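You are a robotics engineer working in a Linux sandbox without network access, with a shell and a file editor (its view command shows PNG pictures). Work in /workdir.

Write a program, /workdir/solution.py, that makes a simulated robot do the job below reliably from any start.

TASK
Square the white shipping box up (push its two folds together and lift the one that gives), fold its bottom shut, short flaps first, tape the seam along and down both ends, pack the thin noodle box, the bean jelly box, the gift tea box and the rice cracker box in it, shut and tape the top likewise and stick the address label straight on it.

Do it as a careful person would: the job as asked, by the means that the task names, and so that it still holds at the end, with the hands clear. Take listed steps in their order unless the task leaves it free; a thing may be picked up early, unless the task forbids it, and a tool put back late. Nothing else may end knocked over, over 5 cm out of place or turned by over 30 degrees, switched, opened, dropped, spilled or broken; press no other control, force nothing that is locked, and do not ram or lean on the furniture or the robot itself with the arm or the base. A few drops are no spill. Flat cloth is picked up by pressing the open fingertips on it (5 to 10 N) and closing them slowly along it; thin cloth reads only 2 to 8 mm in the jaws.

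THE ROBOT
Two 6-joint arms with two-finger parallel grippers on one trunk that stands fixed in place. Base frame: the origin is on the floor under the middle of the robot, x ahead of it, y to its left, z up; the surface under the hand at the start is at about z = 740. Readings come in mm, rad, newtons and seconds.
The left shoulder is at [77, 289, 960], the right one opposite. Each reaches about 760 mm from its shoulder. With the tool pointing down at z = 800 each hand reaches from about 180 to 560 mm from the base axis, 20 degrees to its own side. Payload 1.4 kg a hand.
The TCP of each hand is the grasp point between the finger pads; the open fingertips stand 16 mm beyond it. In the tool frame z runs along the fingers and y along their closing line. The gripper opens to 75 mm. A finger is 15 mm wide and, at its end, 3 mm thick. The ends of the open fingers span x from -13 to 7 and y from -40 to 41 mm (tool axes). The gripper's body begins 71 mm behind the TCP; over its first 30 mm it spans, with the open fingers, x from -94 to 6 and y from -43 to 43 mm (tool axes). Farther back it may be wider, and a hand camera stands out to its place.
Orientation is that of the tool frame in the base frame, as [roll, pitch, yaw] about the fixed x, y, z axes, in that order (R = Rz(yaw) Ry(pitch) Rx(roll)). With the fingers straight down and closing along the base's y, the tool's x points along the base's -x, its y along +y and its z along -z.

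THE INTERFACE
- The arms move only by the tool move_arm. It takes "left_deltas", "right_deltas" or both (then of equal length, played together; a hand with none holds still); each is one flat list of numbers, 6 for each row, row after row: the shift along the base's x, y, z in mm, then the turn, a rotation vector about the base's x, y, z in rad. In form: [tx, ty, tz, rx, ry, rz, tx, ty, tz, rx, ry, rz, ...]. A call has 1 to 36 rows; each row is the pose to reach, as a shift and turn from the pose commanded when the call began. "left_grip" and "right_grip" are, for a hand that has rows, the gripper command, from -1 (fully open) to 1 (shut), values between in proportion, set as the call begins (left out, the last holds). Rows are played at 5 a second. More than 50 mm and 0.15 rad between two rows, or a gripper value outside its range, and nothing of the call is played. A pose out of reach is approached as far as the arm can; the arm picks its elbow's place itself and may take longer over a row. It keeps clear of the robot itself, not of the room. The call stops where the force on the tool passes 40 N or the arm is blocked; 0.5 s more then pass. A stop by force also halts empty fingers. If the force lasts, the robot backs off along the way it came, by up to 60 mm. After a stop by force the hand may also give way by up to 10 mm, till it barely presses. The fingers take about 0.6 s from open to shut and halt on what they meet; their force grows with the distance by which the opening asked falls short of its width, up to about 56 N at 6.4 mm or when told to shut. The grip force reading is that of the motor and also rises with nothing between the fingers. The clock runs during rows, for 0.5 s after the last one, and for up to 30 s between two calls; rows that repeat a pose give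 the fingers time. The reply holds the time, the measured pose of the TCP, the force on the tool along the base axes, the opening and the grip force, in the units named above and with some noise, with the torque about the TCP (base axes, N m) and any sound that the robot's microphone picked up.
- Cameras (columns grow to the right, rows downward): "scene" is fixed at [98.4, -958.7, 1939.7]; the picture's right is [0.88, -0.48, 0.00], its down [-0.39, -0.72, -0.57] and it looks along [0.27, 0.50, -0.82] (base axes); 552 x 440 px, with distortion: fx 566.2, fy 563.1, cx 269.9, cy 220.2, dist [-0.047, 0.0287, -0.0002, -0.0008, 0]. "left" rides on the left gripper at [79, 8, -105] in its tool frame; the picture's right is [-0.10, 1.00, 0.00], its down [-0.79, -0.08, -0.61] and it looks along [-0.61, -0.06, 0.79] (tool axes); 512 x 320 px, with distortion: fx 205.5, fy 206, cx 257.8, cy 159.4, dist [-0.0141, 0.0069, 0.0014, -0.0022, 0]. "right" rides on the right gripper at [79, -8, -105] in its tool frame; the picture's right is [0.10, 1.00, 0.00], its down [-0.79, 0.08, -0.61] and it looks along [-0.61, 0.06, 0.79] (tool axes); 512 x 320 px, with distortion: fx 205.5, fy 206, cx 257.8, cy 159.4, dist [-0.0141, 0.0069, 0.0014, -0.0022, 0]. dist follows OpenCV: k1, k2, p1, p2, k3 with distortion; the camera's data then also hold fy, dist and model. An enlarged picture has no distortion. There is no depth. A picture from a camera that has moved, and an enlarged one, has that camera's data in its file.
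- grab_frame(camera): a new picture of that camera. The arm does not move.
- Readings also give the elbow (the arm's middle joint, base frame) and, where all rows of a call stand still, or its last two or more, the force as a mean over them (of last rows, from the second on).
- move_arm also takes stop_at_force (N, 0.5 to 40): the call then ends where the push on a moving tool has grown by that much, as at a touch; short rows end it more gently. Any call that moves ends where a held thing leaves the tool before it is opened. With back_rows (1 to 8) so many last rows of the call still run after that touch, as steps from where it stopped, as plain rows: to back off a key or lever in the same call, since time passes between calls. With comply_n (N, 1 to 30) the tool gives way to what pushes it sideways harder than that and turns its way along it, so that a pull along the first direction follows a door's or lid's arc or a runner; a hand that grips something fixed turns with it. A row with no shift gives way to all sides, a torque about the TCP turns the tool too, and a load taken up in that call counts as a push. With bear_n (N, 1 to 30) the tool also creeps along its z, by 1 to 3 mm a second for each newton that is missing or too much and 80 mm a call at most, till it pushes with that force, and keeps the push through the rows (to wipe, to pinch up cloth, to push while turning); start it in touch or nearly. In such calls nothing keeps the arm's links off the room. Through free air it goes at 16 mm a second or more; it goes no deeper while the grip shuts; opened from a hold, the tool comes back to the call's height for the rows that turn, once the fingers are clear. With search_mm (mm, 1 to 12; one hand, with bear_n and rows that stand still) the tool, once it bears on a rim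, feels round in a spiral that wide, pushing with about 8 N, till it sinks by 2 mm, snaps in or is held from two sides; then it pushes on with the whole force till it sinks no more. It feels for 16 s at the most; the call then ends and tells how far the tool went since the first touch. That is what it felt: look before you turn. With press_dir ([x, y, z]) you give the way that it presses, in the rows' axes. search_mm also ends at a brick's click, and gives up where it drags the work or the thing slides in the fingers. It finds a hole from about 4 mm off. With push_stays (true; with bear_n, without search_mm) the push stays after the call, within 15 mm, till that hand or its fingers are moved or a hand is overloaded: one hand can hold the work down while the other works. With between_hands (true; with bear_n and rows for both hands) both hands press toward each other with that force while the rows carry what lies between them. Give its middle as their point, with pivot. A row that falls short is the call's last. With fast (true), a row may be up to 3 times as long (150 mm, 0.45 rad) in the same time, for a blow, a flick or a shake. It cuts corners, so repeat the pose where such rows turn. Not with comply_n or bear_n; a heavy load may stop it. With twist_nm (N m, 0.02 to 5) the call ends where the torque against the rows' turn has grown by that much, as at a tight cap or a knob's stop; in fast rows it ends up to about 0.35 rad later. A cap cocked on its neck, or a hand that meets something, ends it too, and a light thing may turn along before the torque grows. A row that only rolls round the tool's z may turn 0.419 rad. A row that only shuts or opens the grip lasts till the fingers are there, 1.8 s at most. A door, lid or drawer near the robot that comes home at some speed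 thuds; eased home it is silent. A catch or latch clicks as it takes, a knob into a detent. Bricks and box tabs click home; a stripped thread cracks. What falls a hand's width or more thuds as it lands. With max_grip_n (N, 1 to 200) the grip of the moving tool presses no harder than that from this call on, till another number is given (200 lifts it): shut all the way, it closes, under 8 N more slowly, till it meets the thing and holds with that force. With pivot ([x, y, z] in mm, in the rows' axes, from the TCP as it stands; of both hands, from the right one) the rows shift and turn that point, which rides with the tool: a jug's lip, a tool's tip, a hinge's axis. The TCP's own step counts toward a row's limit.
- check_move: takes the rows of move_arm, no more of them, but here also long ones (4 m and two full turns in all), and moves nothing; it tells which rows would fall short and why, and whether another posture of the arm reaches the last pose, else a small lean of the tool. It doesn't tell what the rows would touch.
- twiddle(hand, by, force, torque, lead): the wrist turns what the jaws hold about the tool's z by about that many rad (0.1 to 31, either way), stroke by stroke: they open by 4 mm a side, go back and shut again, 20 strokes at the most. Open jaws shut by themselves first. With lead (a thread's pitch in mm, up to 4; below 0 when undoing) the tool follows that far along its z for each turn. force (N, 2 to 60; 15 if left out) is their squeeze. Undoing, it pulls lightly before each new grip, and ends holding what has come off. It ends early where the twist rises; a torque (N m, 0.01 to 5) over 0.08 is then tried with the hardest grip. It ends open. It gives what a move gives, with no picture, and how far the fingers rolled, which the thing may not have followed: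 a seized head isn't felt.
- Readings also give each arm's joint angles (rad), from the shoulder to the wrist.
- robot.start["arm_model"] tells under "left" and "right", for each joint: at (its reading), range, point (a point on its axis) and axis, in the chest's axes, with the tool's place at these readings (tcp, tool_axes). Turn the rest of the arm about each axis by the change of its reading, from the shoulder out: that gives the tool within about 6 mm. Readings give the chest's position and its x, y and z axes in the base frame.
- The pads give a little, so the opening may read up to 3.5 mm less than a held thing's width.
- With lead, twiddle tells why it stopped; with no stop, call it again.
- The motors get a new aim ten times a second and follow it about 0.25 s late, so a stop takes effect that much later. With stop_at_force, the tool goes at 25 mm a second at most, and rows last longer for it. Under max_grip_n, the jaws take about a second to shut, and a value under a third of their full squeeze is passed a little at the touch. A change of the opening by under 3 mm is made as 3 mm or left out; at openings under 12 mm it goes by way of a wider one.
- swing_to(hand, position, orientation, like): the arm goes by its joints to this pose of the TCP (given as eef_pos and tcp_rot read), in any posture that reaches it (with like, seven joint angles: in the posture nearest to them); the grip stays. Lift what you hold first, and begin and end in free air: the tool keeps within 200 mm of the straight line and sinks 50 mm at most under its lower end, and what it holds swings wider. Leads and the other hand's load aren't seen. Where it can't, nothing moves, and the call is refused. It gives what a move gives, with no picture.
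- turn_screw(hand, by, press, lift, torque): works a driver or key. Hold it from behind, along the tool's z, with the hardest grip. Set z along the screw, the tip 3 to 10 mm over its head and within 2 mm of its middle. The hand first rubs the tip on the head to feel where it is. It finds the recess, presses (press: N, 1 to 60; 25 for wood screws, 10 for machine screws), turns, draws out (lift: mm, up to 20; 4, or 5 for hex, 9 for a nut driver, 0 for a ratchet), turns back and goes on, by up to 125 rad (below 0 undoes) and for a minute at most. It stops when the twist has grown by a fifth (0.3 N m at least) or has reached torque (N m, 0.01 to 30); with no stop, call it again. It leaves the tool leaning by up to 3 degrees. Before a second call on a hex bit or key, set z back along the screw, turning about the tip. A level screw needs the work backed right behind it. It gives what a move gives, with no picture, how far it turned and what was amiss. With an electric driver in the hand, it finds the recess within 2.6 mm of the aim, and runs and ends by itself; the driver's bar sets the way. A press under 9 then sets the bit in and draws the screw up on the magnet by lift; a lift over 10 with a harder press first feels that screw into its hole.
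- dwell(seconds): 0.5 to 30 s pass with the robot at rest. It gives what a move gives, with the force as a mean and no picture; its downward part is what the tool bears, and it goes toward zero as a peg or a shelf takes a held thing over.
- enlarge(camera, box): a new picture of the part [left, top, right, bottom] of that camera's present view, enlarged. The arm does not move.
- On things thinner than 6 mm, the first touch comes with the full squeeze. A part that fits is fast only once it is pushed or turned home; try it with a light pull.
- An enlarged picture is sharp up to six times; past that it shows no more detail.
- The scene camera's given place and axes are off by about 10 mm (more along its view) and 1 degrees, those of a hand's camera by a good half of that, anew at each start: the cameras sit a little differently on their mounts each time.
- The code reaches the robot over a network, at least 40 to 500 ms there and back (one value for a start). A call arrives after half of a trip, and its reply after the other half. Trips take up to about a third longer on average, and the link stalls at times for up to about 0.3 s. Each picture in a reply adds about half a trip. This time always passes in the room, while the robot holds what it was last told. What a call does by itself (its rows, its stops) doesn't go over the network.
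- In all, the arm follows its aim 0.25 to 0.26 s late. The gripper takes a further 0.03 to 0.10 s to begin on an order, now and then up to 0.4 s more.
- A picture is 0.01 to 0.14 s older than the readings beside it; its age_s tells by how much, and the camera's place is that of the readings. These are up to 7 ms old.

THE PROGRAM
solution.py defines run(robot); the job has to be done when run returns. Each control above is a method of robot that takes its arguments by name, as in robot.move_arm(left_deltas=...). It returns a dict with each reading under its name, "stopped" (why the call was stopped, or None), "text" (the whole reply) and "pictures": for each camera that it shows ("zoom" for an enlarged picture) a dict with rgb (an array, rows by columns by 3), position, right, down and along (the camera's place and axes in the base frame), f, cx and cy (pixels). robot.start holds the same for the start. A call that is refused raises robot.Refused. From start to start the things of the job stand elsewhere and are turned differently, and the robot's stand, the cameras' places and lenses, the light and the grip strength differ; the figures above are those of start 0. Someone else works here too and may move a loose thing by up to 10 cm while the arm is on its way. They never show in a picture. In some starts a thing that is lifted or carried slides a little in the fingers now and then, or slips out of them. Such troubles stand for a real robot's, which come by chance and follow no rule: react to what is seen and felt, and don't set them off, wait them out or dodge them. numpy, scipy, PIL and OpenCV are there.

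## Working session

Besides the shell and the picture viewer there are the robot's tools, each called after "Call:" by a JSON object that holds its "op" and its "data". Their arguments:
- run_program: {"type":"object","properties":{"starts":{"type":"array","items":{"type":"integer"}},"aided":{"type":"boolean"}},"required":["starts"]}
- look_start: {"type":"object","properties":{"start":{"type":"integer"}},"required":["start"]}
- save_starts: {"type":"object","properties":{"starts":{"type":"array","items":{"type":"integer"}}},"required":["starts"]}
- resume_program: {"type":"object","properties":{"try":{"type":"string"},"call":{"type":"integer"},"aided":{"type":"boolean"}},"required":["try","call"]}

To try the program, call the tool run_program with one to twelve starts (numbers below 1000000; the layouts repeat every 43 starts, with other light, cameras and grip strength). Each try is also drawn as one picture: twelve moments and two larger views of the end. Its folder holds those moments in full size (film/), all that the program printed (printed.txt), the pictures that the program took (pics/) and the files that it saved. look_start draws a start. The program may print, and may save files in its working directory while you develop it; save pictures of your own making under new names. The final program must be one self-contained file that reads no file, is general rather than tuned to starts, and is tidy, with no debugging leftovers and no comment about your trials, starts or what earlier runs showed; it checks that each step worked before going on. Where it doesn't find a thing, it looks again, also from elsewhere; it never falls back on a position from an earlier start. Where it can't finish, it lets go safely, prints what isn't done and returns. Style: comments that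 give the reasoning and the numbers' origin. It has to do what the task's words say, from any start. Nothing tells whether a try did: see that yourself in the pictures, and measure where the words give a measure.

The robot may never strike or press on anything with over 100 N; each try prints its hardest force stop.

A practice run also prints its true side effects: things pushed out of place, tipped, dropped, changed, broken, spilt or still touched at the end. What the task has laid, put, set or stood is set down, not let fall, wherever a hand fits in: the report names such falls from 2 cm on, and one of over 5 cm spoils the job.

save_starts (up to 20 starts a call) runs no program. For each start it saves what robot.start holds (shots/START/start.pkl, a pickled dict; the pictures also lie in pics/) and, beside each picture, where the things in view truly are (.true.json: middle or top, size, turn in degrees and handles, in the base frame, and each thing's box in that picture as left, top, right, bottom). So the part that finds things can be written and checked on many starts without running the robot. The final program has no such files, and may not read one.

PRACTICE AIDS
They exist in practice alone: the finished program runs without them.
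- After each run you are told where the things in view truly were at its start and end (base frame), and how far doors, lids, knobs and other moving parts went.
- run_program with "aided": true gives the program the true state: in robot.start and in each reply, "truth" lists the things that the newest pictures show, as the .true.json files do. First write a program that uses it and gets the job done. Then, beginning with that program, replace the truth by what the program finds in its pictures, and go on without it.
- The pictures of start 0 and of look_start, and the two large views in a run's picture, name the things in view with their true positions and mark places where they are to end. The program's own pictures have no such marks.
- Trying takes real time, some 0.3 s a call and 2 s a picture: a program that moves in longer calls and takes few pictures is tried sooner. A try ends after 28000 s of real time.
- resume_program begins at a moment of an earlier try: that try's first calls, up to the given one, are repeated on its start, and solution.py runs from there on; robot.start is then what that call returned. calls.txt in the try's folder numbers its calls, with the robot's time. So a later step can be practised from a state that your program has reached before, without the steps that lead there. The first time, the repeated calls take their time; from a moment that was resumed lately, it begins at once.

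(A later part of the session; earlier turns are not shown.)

```bash
cd /workdir && cat src/steps2.py
```

```text
from steps1 import *


class Flaps:
    """Poses of the hands at the flaps of the upright carton; the top of `box` is where the flaps lie when shut."""

    def __init__(self, box):
        self.box, self.u, self.v = box, box.u, box.v
        self.low_left = tool(-Z + 1.54 * box.u + 0.14 * box.v, -Z)      # leaning 57 degrees, for the left arm's reach

    def upright(self, lean):
        return turn(self.u, lean) @ tool(-Z, -self.v)

    def short(self, h, angle, push=0.0, off=0.0, up=0.0):
        """A hand at its short flap: the left one with shut fingers, the right one with the outer of its open fingers.

        From 45 degrees on the tips slide toward the crease, so that their friction holds the light carton down."""
        out = SIDE[h] * self.u
        along, normal = cosd(angle) * Z - sind(angle) * out, cosd(angle) * out + sind(angle) * Z
        tip = self.box.at(0, -14, up - 5.5) + LONG / 2 * out + np.interp(angle, [45, 90], [70, 62]) * along + (off + 2) * normal
        if h == 'left':
            return (*by_tip(tip + 4 * normal, self.low_left), -push * normal)
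        return (*by_tip(tip - 37.5 * out, self.upright(np.interp(angle, [0, 90], [20, 10]))), -push * normal)

    def bridge(self, up, push=0.0, along=0.0):
        """The open right hand in the middle, one finger on each short flap."""
        return (*by_tip(self.box.at(along, -14, up - 3.5), self.upright(10 + max(0, up) / 8)), -push * Z)

    def slanted(self, lean, out):
        return turn(self.u, out) @ tool(-sind(lean) * self.u - cosd(lean) * Z, Z)

    def long_held(self, side, angle, back=0.0, down=0.0):
        """The left hand holding a long flap (side -1: the near one) by its left end."""
        fold = turn(side * self.u, angle)
        R = fold @ tool(sind(82) * self.u - cosd(82) * Z, -Z)
        return self.box.at(0, side * 87, -2) + fold @ (66 * Z - 103 * self.u) - back * R[:, 2], R, -down * Z

    def on_near(self, up, push, across):
        return (*by_tip(self.box.at(50, across, 2.5 + up), self.slanted(25, 25)), -push * Z)

    def on_both(self, up, push=0.0, across=0.0, along=-78.0, angle=90.0):
        """The left hand, half open, one finger on either side of the seam; it pushes square to a far flap at this angle."""
        lean = 55 + 9 * cosd(angle)                                     # flatter where it is high, for the arm's reach
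        return (*by_tip(self.box.at(along, across, 4.5 + up), tool(sind(lean) * self.u - cosd(lean) * Z, -Z)),
                -push * (cosd(angle) * self.v + sind(angle) * Z))

    def on_far(self, angle, push, off=0.0):
        """As on_both, the far finger 68 mm from the crease of the far flap."""
        return self.on_both(68 * cosd(angle) + off * sind(angle), push, 68 * (1 - sind(angle)) + off * cosd(angle), -78 - 12 * cosd(angle), angle)


class Closing(Opening):
    # ------------------------------------------------------------ folding

    def straighten(self, state):
        """Sets the carton square on the station, held by two adjoining flaps: sheared by 7 degrees, it would buckle under the folding."""
        def hands(pose, shear=0.0, off=0.0, up=0.0):
            box = Block(pose, state.size + up * Z)
            at = Flaps(box)
            return dict(left=(box.at(-65 - 87 * sind(shear), -87 * cosd(shear), off - 16), tool(sind(52) * box.u - cosd(52) * Z, -Z)),
                        right=(box.at(LONG / 2, 0, off - 22), turn(Z, -shear) @ at.upright(30)))

        for slack in (1, 1.3, 1.6, 2):
            self.find_box(state)
            pose, shear = self.box.pose, self.shear
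            if (np.abs(np.r_[pose - self.station, shear]) < slack * vec(12, 12, 4, 2.5)).all():
                return
            self.swing(**{h: self.in_reach(h, p) for h, p in hands(pose, shear, 60).items()}, grip={'left': -0.2, 'right': -0.2})
            self.move(**hands(pose, shear), speed=60)
            self.move(**hands(pose, shear), hold=4, grip={'left': 1, 'right': 1}, max_grip_n=200)
            self.note('straighten', self.gap('left'), self.gap('right'))  #dev
            if min(self.gap(h) for h in HANDS) > 1.5:                   # both have their flap
                way = [hands(pose, shear, up=4), hands(self.station, -1, up=4), hands(self.station, -1)]
                self.move(**{h: [w[h] for w in way] for h in HANDS}, speed=50, spin=0.2)
                self.box = Block(self.station, state.size)
            self.move(**{h: self.goal(h) for h in HANDS}, hold=3, grip={'left': 0, 'right': 0})
            self.move(**{h: self.in_reach(h, raised(self.goal(h), 60)) for h in HANDS})
            self.rest()
        raise Trouble('the carton does not stay square on its place')

    def fold_short_flaps(self):
        """A flap needs about 4 N, far more than the carton's friction bears, so both are folded at once and alike."""
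        at = Flaps(self.box)
        both = lambda *ways: {h: [at.short(h, *w) for w in ways] for h in HANDS}
        self.swing(left=at.short('left', 0, 0, 70)[:2], right=at.short('right', 0, 0, 110, 35)[:2], grip={'left': 1, 'right': -1})
        self.move(**both((0, 0, 25, 35), (0, 0, 15)))
        self.settle(**{h: at.short(h, 0, 0, 15) for h in HANDS}, within=2, tries=1)
        self.move(**both((0,), (8, 2), (25, 2.7)), speed=40)
        self.move(**both((45, 3.3), (65, 4)), speed=50)
        self.move(**both((80, 4.5), (94, 4.5)), speed=50)
        push = 4.5
        while push < 9 and self.tip('left')[2] > at.box.at(0)[2] - 1:   # the right finger has to pass over this flap
            push += 0.7
            self.move(left=at.short('left', 94, push))
        # The carton follows the sliding finger by up to 12 mm. Sunk 20 mm, the fingers' wedges still hold both flaps if they are 10 mm off.
        self.move(right=at.bridge(2, 3, -16), speed=40)
        self.move(right=at.bridge(-20, 5, -10), speed=40)
        self.move(left=[at.short('left', 70, 0, 5), at.short('left', 40, 0, 60)], speed=80)
        self.note('bridge', push, self.tip('right') - at.box.at(0), look='left')  #dev

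    def bend_long_flap(self, side):
        """Gripped and turned about its crease, the flap does not push the carton away. Returns False if it is missed or jams."""
        at = Flaps(self.box)
        self.move(left=at.long_held(side, 0, 70), grip={'left': -0.2})
        self.move(left=at.long_held(side, 0), speed=60)
        self.grip('left', 1, max_grip_n=200)
        self.note('long flap', side, self.gap('left'), self.pose('left')[0] - self.goal('left')[0])  #dev
        bends = self.gap('left') > 1.5
        if bends:
            self.move(left=[at.long_held(side, a, 0, 3) for a in (10, 22, 35)], spin=0.4)
            self.note('bent', self.pose('left')[0] - self.goal('left')[0])  #dev
            bends = (self.pose('left')[0] - self.goal('left')[0])[2] < 8           # a jammed flap lifts the carton and the hand
        if not bends:
            self.move(left=[at.long_held(side, a) for a in (20, 0)])
            self.grip('left', 0)
            self.move(left=at.long_held(side, 0, 70))
        if side < 0:                                                    # the near flap now traps the short ones
            self.move(right=[at.bridge(0), at.bridge(120)], speed=100)
            self.rest('right')
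        if bends:
            self.move(left=[at.long_held(side, a, 0, 3) for a in (50, 64, 75)], spin=0.4)
            self.move(left=[at.long_held(side, a, 0, 1) for a in (60, 42)])
            self.grip('left', 0)
            self.move(left=at.long_held(side, 42, 70))
        return bends

    def fold_flaps(self, standing, shut):
        """Folds the short flaps of the standing carton in, and the long ones half over them."""
        self.straighten(standing)
        sides = [-1, 1]
        for _ in range(5):
            self.box = Block(self.box.pose, shut.size)
            if sides[0] < 0:
                self.fold_short_flaps()
            while sides and self.bend_long_flap(sides[0]):
                sides.pop(0)
            self.rest()
            if not sides:
                return
            self.spin(shut, -90)
        raise Trouble('the long flaps do not fold over the short ones')

    def lid_is_flat(self, at):
        """Whether the pressing left hand has sunk as far as the shut flaps let it, and stays on the seam."""
        miss = self.tip('left') - at.box.at(0)
        self.note('pressed', miss @ at.v, miss[2])  #dev
        return miss[2] < 0.5 and abs(miss @ at.v) < 11

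    def press_flaps(self):
        """Presses the half-bent long flaps flat. The left hand stays on them. Returns False, the hands at rest, if they do not lie flat."""
        at = Flaps(self.box)
        self.swing(left=self.in_reach('left', at.on_both(105, 0, 45, -90, 30)), right=at.on_near(100, 0, -70)[:2], grip={'left': 0, 'right': 1})
        self.move(right=[at.on_near(*w) for w in ((75, 0, -62), (55, 2, -52), (25, 5, -42), (0, 11, -38))], speed=50)
        self.move(left=[at.on_far(*w) for w in ((28, 0, 12), (36, 1), (50, 3), (64, 4.5), (77, 6), (90, 10))], speed=50)
        across = 0.0
        for _ in range(3):                                              # the far flap's slope pushes the soft arm aside
            miss = (self.tip('left') - at.box.at(0)) @ at.v
            if abs(miss) < 4:
                break
            across -= miss
            self.move(left=at.on_both(0, 10, across), speed=40)
        self.move(left=at.on_both(0, 20, across / 2), right=at.on_near(0, 0, -38))
        self.move(right=at.on_near(90, 0, -60))
        self.rest('right')
        if self.lid_is_flat(at):
            return True
        self.move(left=[at.on_both(0), at.on_far(60, 0), at.on_far(36, 0, 25)], speed=60)
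        self.rest('left')
        return False

    # ------------------------------------------------------------ taping

    def fetch_gun(self):
        for _ in range(4):
            if self.room('right', [TAPING.lying(self.gun)]) < 0:
                self.shift_gun([self.parking])
            if self.take_gun(TAPING):
                self.arm['right'].works_at = TAPING.in_tool(TAPING.ROLLER)
                self.move(right=self.above('right', TAPING.lying(self.gun), 175), speed=80)
                return
        raise Trouble('the tape gun cannot be picked up')

    def park_gun(self):
        self.swing(right=self.above('right', TAPING.lying(self.parking), 175))
        self.lay_gun(TAPING, self.parking)
        self.rest('right')

    def stroke(self):
        """Lays tape from about 50 mm down the right end over the top, to 25 mm short of the left end, and cuts it."""
        box, at = self.box, Flaps(self.box)
        u, end = box.u, -95
        gun = lambda along, up, lean, push=0 * Z: TAPING.rolling(box.at(along, 0, up), u, lean, push)
        self.swing(right=gun(190, -30, 25)[:2])
        self.note('gun up', truth=True, look='right')  #dev
        low = -52 if box.size[2] > 150 else -47                         # on the shut carton, clear of the bottom's tape
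        self.move(right=gun(150, low, 25), speed=60)
        self.settle(right=gun(150, low, 25)[:2])
        self.move(right=gun(134, low, 25), speed=30)
        # 6.5 N make the tape stick, 9 N would tip the carton; the roller goes wide round the corner so as not to catch it.
        self.move(right=[gun(134, low, 25, -6.5 * u), gun(134, -5, 25, -6.5 * u), gun(134, 8, 25, -4 * u), gun(132, 22, 25, -1 * u)], speed=25)
        self.move(right=[gun(118, 22, 15), gun(108, 17, 10), gun(105, 14, 5, -5 * Z), gun(20, 12, 0, -7 * Z)], speed=35)
        self.move(left=[at.on_both(0), at.on_both(35), at.on_both(50, along=-220)])
        self.rest('left')
        self.move(right=gun(end, 12, 0, -7 * Z), speed=40)
        self.move(right=[gun(end, 12, lean, -6 * Z) for lean in (15, 25, 32, 38)], spin=0.25, hold=2)     # tipping it cuts the tape
        self.move(right=[gun(end, 12, 35), gun(end, 60, 20), gun(220, 60, 15)], speed=120)

    def turn_by(self, by):
        """Turns the carton by this angle and slides it to the station, pinched between the fingertips by two opposite walls."""
        box = self.box
        n = max((box.u, box.v, -box.u, -box.v), key=lambda d: turn(Z, by / 2) @ d @ turn(Z, 125)[:, 0])      # the left hand's wall
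        half = LONG / 2 + 2 if abs(n @ box.u) > 0.9 else WIDE / 2 + 4
        lever = -by / 90 * half / 7                                     # toward the leading corners, within the friction's 17 degrees
        shift = Block(self.station, box.size).c - box.c

        def at(h, lean, s, off=0.0, up=0.0, push=0.0):
            out = turn(Z, s * by) @ n * -SIDE[h]
            spoke = half * out + lever * cross(out, Z)
            p = box.at(0, 0, -22) + s * shift + spoke
            p, R = against(p, out, self.outward(h, p, lean, None if h == 'left' else -out), box.at(0)[2])
            return p + off * out + up * Z, R, -push * unit(spoke)

        def way(h, lean):
            return ([at(h, lean, 0, 18, 50), at(h, lean, 0, 18), at(h, lean, 0, -3)] + [at(h, lean, s, push=6) for s in np.linspace(0, 1, 7)]
                    + [at(h, lean, 1), at(h, lean, 1, 18), at(h, lean, 1, 18, 50)])

        ways = {h: way(h, *self.choose(h, lambda lean: way(h, lean), [(lean,) for lean in leans]))
                for h, leans in (('left', (40, 50, 60, 70)), ('right', (0, 10, 20, 30, 40)))}
        self.swing(**{h: w[0][:2] for h, w in ways.items()}, grip={'left': 1, 'right': 1})
        self.move(**{h: w[1:] for h, w in ways.items()}, speed=70)
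        self.rest()
        self.box = Block((*self.station[:2], box.yaw + by), box.size)

    def spin(self, state, yaw, slack=1.0):
        """Brings the carton to the station at this yaw; by more than an eighth it turns clockwise."""
        for _ in range(5):
            self.box = Block((*self.box.pose[:2], yaw + wrap(self.box.yaw - yaw, 180)), state.size)
            self.find_box(state, WALLS[state])
            by = wrap(yaw - self.box.yaw + 45, 180) - 45
            if abs(by) < 4.5 * slack and np.linalg.norm(self.box.pose[:2] - self.station[:2]) < 14 * slack:
                return
            self.turn_by(by)
            slack *= 1.2
        raise Trouble('the carton does not turn as it should')

    def taped(self):
        """Where the hands at rest see tape: down the right end, on the right and left halves of the seam, and down the left end."""
        box, views = self.box, self.look()

        def brown(places, normal):
            points = np.array([[box.at(along, across, up) for across in (-13, 13)] for along, up in places])
            samples = [view.sample(BROWN, points) for view in views if (view.place - points[0, 0]) @ normal > 20]
            strongest = np.fmax.reduce(np.concatenate(samples + [np.full((len(places), 1), np.nan)], 1), 1)
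            self.note('   brown', np.round(strongest, 2).tolist())  #dev
            return not (strongest < 0.15).any()                         # what is hidden counts for nothing

        ends = [brown([(side * 123.5, up) for up in (-12, -28)], side * box.u) for side in (1, -1)]
        halves = [brown([(side * along, 0) for along in range(0, 111, 18)], Z) for side in (1, -1)]
        return ends[0], halves[0], halves[1], ends[1]

    def tape(self, state):
        """The gun reaches only the right end, so the seam gets two overlapping strips, with a half turn between them."""
        held = False                                                    # whether tape holds the flaps
        for _ in range(6):
            self.spin(state, -90)
            at = Flaps(self.box)
            if held:
                self.swing(left=self.in_reach('left', at.on_both(55)), grip={'left': 0})
                self.move(left=[at.on_both(0), at.on_both(0, 20)], speed=80)
            elif not self.press_flaps():
                continue
            self.fetch_gun()
            self.stroke()
            self.park_gun()
            self.find_box(state, WALLS[state])
            right_end, right, left, left_end = self.taped()
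            self.note('strip', right_end, right, left, left_end, truth=True)  #dev
            self.save(f'strip{state.size[2]:.0f}')  #dev
            held = held or right
            if right_end and right:
                if left and left_end:
                    return
                self.spin(state, 0, 4)
        raise Trouble('the tape does not stick all along the seam')

    # ------------------------------------------------------------ turning over

    def stand_up(self):
        """From the tube to standing on its top flaps, the bottom flaps up."""
        for attempt in range(6):
            if self.find_box(TUBE, STANDING) is STANDING:
                return
            if self.shear > 7 + attempt:                                # the fingertips would slide on its leaning ends
                self.square_again()
            else:
                self.tumble((-33, 35), 193, 168, -50, 4 + 0.7 * self.shear)
        raise Trouble('the carton does not stand up')

    def turn_over(self):
        for _ in range(6):
            state = self.find_box(BOTTOM_UP, LYING, OPEN)
            if state is OPEN:
                return
            self.tumble(*(((-60, 117), 200, 148, 15) if state is BOTTOM_UP else ((3, 40), 113, 92, -48)))
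        raise Trouble('the carton does not tip over')
```

```bash
cd /workdir && cat src/steps3.py
```

```text
from steps2 import *


def holding(item, hold, up=0.0, roll=0.0):
    """The hand's pose at an item, `up` mm higher and rolled about the item's length.

    hold: which way along the item the hand faces, its lean along and its tilt across it, and the tips' offset."""
    way, lean, tilt, offset = hold
    ahead, (_, width, height) = way * item.u, item.size
    tips = max(height - 20, 8 + (width / 2 + 4) * abs(sind(tilt))) * Z + offset * ahead
    rolled = turn(item.u, roll)
    return by_tip(item.c + (up + width / 2 * abs(sind(roll))) * Z + rolled @ tips,
                  rolled @ turn(item.u, tilt) @ tool(sind(lean) * ahead - cosd(lean) * Z, -ahead))


def pinching(tip, ahead, slant, pitch):
    """The fingers one over the other on a label that runs `ahead`, coming in at a slant and pitched down."""
    along = turn(Z, slant) @ ahead
    return by_tip(tip, turn(cross(Z, ahead), pitch) @ tool(along, cross(Z, along)))


# The label's red band, in the frame of the label as it lies on the shut carton.
BAND = Shape(RED, border(*[(x, y, SHUT.size[2]) for x, y in ((57, -38), (57, 38), (43, 38), (43, -38), (57, -38))]), 5)


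# How high the hands carry the goods: the left one over the feeder, the right one over the open flaps.
CLEAR = {'left': 130, 'right': 235}


class Job(Closing):
    # ------------------------------------------------------------ packing

    def fits(self, h, item, hold, others):
        """Whether the hand reaches the item in this way without touching anything."""
        pose, gap = holding(item, hold), item.size[1] + 16
        if np.hypot(*(pose[0] + pose[1] @ WRIST - self.arm[h].base)[:2]) > 540:         # the arm at full stretch
            return False
        parts = hand_parts(pose, gap)
        hand, body = np.vstack(parts + hand_parts(pose, item.size[1])[:2]), np.vstack(parts[2:])
        if min([(block.distance(hand[:, :3]) - hand[:, 3]).min() for block in others]
               + [(np.minimum(item.distance(body[:, :3]), body[:, 2] - TABLE) - body[:, 3]).min()]) < 4:
            return False
        if self.room(h, [pose, holding(item, hold, 60)], gap) < 0.06 or self.spare(h, pose, others, gap) < 3:
            return False
        # On the way up the hand may not graze anything, nor the item the carton.
        return all(self.spare(h, up, others, gap) > 3 and others[-1].distance(item.outline() + up[0] - pose[0]).min() > 3
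                   for up in self.lane(h, pose, CLEAR[h]))

    def hold_for(self, h, item, others):
        """The plainest hold in which this hand can take the item, or None. The right hand has to hold it square, to fit into the carton."""
        out = unit((item.c - self.arm[h].base) * [1, 1, 0])
        holds = [(way, lean * away, tilt * np.sign(item.v @ out), offset * away) for way in (1, -1) for away in [np.sign(way * item.u @ out)]
                 for lean in ((0, -12, 12, -24, 24, 34, 44) if h == 'left' else (0,)) for tilt in ((0, 7, 14) if h == 'left' else (0,)) for offset in (0, -12)]
        effort = lambda hold: np.abs(hold[1:]) @ [1, 2.5, 2] - 10 * hold[0] * item.u @ out
        return next((hold for hold in sorted(holds, key=effort) if self.fits(h, item, hold, others)), None)

    def relay_for(self, item, hold, others):
        """A free place where the left hand can set the item down and the right hand can take it, or None."""
        middle = self.station[:2] + [-20, 250]
        spots = [(x, y, yaw) for x, y in grid(middle, 170, 20) for yaw in range(-150, 91, 15)]
        for x, y, yaw in sorted(spots, key=lambda s: np.hypot(*(s[:2] - middle)) + abs(s[2]) / 2):
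            spot = Block((x, y, yaw + 90 * (hold[0] - 1)), item.size)
            rim = spot.outline()
            if rim[:, 0].min() > self.edge + 10 and min(block.distance(rim).min() for block in others) > 20:
                if self.fits('left', spot, hold, others) and self.hold_for('right', spot, others):
                    return spot
        return None

    def around_item(self, name):
        return self.obstacles(name) + [Block(self.box.pose, self.box.size + [14, 14, 0])]

    def next_move(self):
        """The item to deal with next, in the listed order as far as the hands can get at them, and how."""
        for name, item in self.goods.items():
            others = self.around_item(name)
            hold = self.hold_for('right', item, others)
            if hold:
                return self.put_in, name, hold
            hold = self.hold_for('left', item, others)
            spot = hold and self.relay_for(item, hold, others)
            if spot:
                return self.hand_on, name, hold, spot
        return self.draw_near, max(self.goods, key=lambda name: apart([self.goods[name]], self.around_item(name)))

    def still_there(self, h, name):
        """Looks at the item from the approaching hand. Returns False if it has to be planned for anew."""
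        before = self.goods[name]
        self.goods[name] = item = self.find_item(name, self.look(h), before.pose)
        return np.linalg.norm(item.c - before.c) < 8 and abs(item.yaw - before.yaw) < 6

    def take(self, h, name, hold):
        at = lambda up: holding(self.goods[name], hold, up)
        width = self.goods[name].size[1]
        lane = self.lane(h, at(60), CLEAR[h])
        self.swing(**{h: lane[-1]}, grip={h: 1 - (width + 18) / 37.5})
        self.move(**{h: lane[-2::-1] + [at(60)]}, hold=1)
        if not self.still_there(h, name):
            return False
        self.move(**{h: at(40)})
        self.settle(**{h: at(40)})
        self.move(**{h: at(0)}, speed=60)
        self.settle(**{h: at(0)}, within=2, tries=1)
        self.grip(h, 1, 8, max_grip_n=14)                               # enough for 100 g, and it leaves no dent
        self.note('gripped', name, self.gap(h), width)  #dev
        if abs(self.gap(h) - width + 1) > 5:
            self.grip(h, 1 - (width + 18) / 37.5)
            self.move(**{h: at(60)}, speed=70)
            return False
        self.move(**{h: at(55)}, speed=70)
        return True

    def put(self, h, item, hold, floor=0.0, roll=0.0):
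        at = lambda up: holding(item, hold, floor + up, roll)
        self.move(**{h: at(25)}, speed=100)
        self.settle(**{h: at(25)})
        self.move(**{h: at(1)}, speed=40)
        self.grip(h, 1 - (item.size[1] + 9) / 37.5, max_grip_n=200)
        self.move(**{h: at(45)}, speed=70)

    def hand_on(self, name, hold, spot):
        """The left hand, which does not reach the carton, sets the item down for the right one."""
        if self.take('left', name, hold):
            self.move(left=self.above('left', self.goal('left'), CLEAR['left']))
            self.swing(left=self.above('left', holding(spot, hold), CLEAR['left']))
            self.put('left', spot, hold)
            self.goods[name] = spot
        self.move(left=self.above('left', self.goal('left'), 150))
        self.rest('left')

    def draw_near(self, name):
        """Draws an item that no hand can grip toward the middle of the left arm's reach."""
        item = self.goods[name]
        way = self.dragging('left', item.at(0), 70 * unit(vec(400, 250, TABLE) - item.c), self.around_item(name))
        if not way:
            raise Trouble('no hand gets at the ' + name)
        self.drag(1, left=way)
        self.rest('left')
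        self.check_goods(self.look_aside())

    def put_in(self, name, hold):
        """Two stacks, lengthwise and side by side; the hand leans 10 degrees toward the middle to clear the flaps."""
        if self.take('right', name, hold):
            item, box = self.goods[name], self.box
            side = min(self.stacks, key=self.stacks.get)
            yaw = box.yaw + 180 * (item.u @ box.u < 0)
            there = lambda across: Block((*box.at(0, side * across)[:2], yaw), item.size)
            roll = 10 * side * np.sign(there(0).u @ box.u)
            over, entering = holding(there(0), hold, box.size[2] + 16), holding(there(20), hold, 120, roll / 2)
            self.move(right=self.lane('right', self.goal('right'), CLEAR['right']))
            self.swing(right=over)
            self.settle(right=over)
            self.move(right=entering, speed=100)
            self.put('right', there(35), hold, self.stacks[side], roll)
            self.move(right=[entering, over], speed=120)
            self.stacks[side] += item.size[2]
            del self.goods[name]
            self.note('packed', name, look='right', truth=True)  #dev
        else:
            self.move(right=self.lane('right', self.goal('right'), CLEAR['right']))
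        self.rest('right')

    def pack(self):
        self.stacks = {1: 7.0, -1: 7.0}                                 # two layers of card
        self.check_goods(self.look_aside())
        for _ in range(24):
            self.straighten(OPEN)
            step, *how = self.next_move()
            self.note(step.__name__, *[getattr(x, 'pose', x) for x in how])  #dev
            step(*how)
            if not self.goods:
                return
        raise Trouble('the hands do not get at the ' + ' and the '.join(self.goods))

    # ------------------------------------------------------------ the label

    def on_feeder(self, slant, pitch, back, up=0.0):
        """The left hand at the label's overhanging end, its tips `back` mm from the label's middle."""
        ahead = turn(Z, self.label[2]) @ X
        return pinching(vec(*self.label[:2], TABLE + 75 + up + (back - 42) * pitch / 75) - back * ahead, ahead, slant, pitch)

    def on_lid(self, slant, along, up):
        return pinching(self.box.at(along, 42, up), self.box.u, slant, 25)

    def take_label(self):
        """Pinches the label's free end and peels it off the feeder. Returns the slant at which the fingers hold it."""
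        def ease(how):
            taking = [self.on_feeder(*how, *at) for at in ((80, 40), (72,), (42,))]
            room = min(self.room('left', taking, 30), self.room('left', [self.on_lid(how[0], -22, 72), self.on_lid(how[0], -41, 12)]))
            spare = min(self.spare('left', pose, [self.box], 30) for pose in taking)
            return min(room / 0.1, spare / 15, 1) - abs(how[0] + 35) / 200 - how[1] / 100

        for _ in range(3):
            before, how = self.label, max(((slant, pitch) for slant in range(-65, -24, 10) for pitch in (15, 24, 33)), key=ease)
            self.swing(left=self.in_reach('left', self.on_feeder(*how, 90, 60)), hold=1, grip={'left': 0.2})
            self.label = self.find_label(self.look('left'), self.label)
            if np.abs(self.label - before).max() < 10:
                break
        self.note('label', self.label, how, ease(how))  #dev
        for back, speed in ((72, 150), (42, 40)):
            self.move(left=self.on_feeder(*how, back), speed=speed)
            self.settle(left=self.on_feeder(*how, back))
        self.grip('left', 1, 8, max_grip_n=20)
        self.move(left=self.on_feeder(*how, 52, 12), speed=20)
        self.move(left=self.in_reach('left', self.on_feeder(*how, 95, 60)), speed=30)
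        self.note('label off', look='left', truth=True)  #dev
        return how[0]

    def stick_label(self):
        """As the instruction card shows it: on top, along the seam and beside it."""
        self.spin(SHUT, -3, 1.3)                                        # the seam now points where the left hand can lay the label
        box, slant = self.box, self.take_label()
        self.swing(left=self.on_lid(slant, -22, 72))
        self.settle(left=self.on_lid(slant, -22, 72))
        self.note('label held', look='right')  #dev
        # The far end droops and lands first; the hand then draws back as it sinks, so that the label lies down taut.
        self.move(left=[self.on_lid(slant, *w) for w in ((-22, 58), (-32, 40), (-38, 25), (-41, 12))], speed=30)
        dab = lambda along, up, push=0: (*by_tip(box.at(along, 42, up), tool(0.2 * box.u - Z, -box.u)), -push * Z)
        dabs = lambda *places: [dab(along, *w) for along in places for w in ((13,), (0, 6), (0, 6), (13,))]
        self.swing(right=dab(45, 70)[:2], grip={'right': -0.3})
        self.note('label laid', look='right')  #dev
        self.move(right=dabs(45, 15, 5)[:-1], speed=60)
        self.grip('left', 0.75, max_grip_n=200)
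        p, R = self.goal('left')
        self.move(left=(p - 27 * R[:, 2] + 3 * Z, R), speed=25)
        self.move(left=(p - 27 * R[:, 2] + 60 * (box.v + Z), R), speed=80)
        self.rest('left')
        self.move(right=[dab(5, 13)] + dabs(-20, -47) + [dab(-47, 60)], speed=60)
        self.rest()
        self.find_box(SHUT)
        box = self.box
        band = self.find('the label on the carton', lambda views: around(BAND, views, (*box.at(0, 42)[:2], box.yaw), 0.5), self.look()).pose
        self.note('band', band[:3], box.pose, truth=True)  #dev
        if abs(band[2] - box.yaw) > 10:
            print('The label is not straight.')

    def return_gun(self):
        """Lays the gun where it was, or as near to that as the arm reaches."""
        inward = unit(self.arm['right'].base[:2] - self.home[:2])
        self.shift_gun([self.home + [*(nearer * inward), -turned] for nearer, turned in ((0, 0), (10, 8), (20, 12), (28, 18))])
        self.rest()

    def steps(self):
        return [('finding the things', self.survey), ('making room', self.make_room), ('squaring the box', self.square),
                ('standing it up', self.stand_up), ('folding the bottom shut', lambda: self.fold_flaps(STANDING, BOTTOM_UP)),
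                ('taping the bottom', lambda: self.tape(BOTTOM_UP)), ('turning the box over', self.turn_over), ('packing', self.pack),
                ('folding the top shut', lambda: self.fold_flaps(OPEN, SHUT)), ('taping the top', lambda: self.tape(SHUT)),
                ('sticking the label on', self.stick_label), ('putting the tape gun back', self.return_gun)]
```

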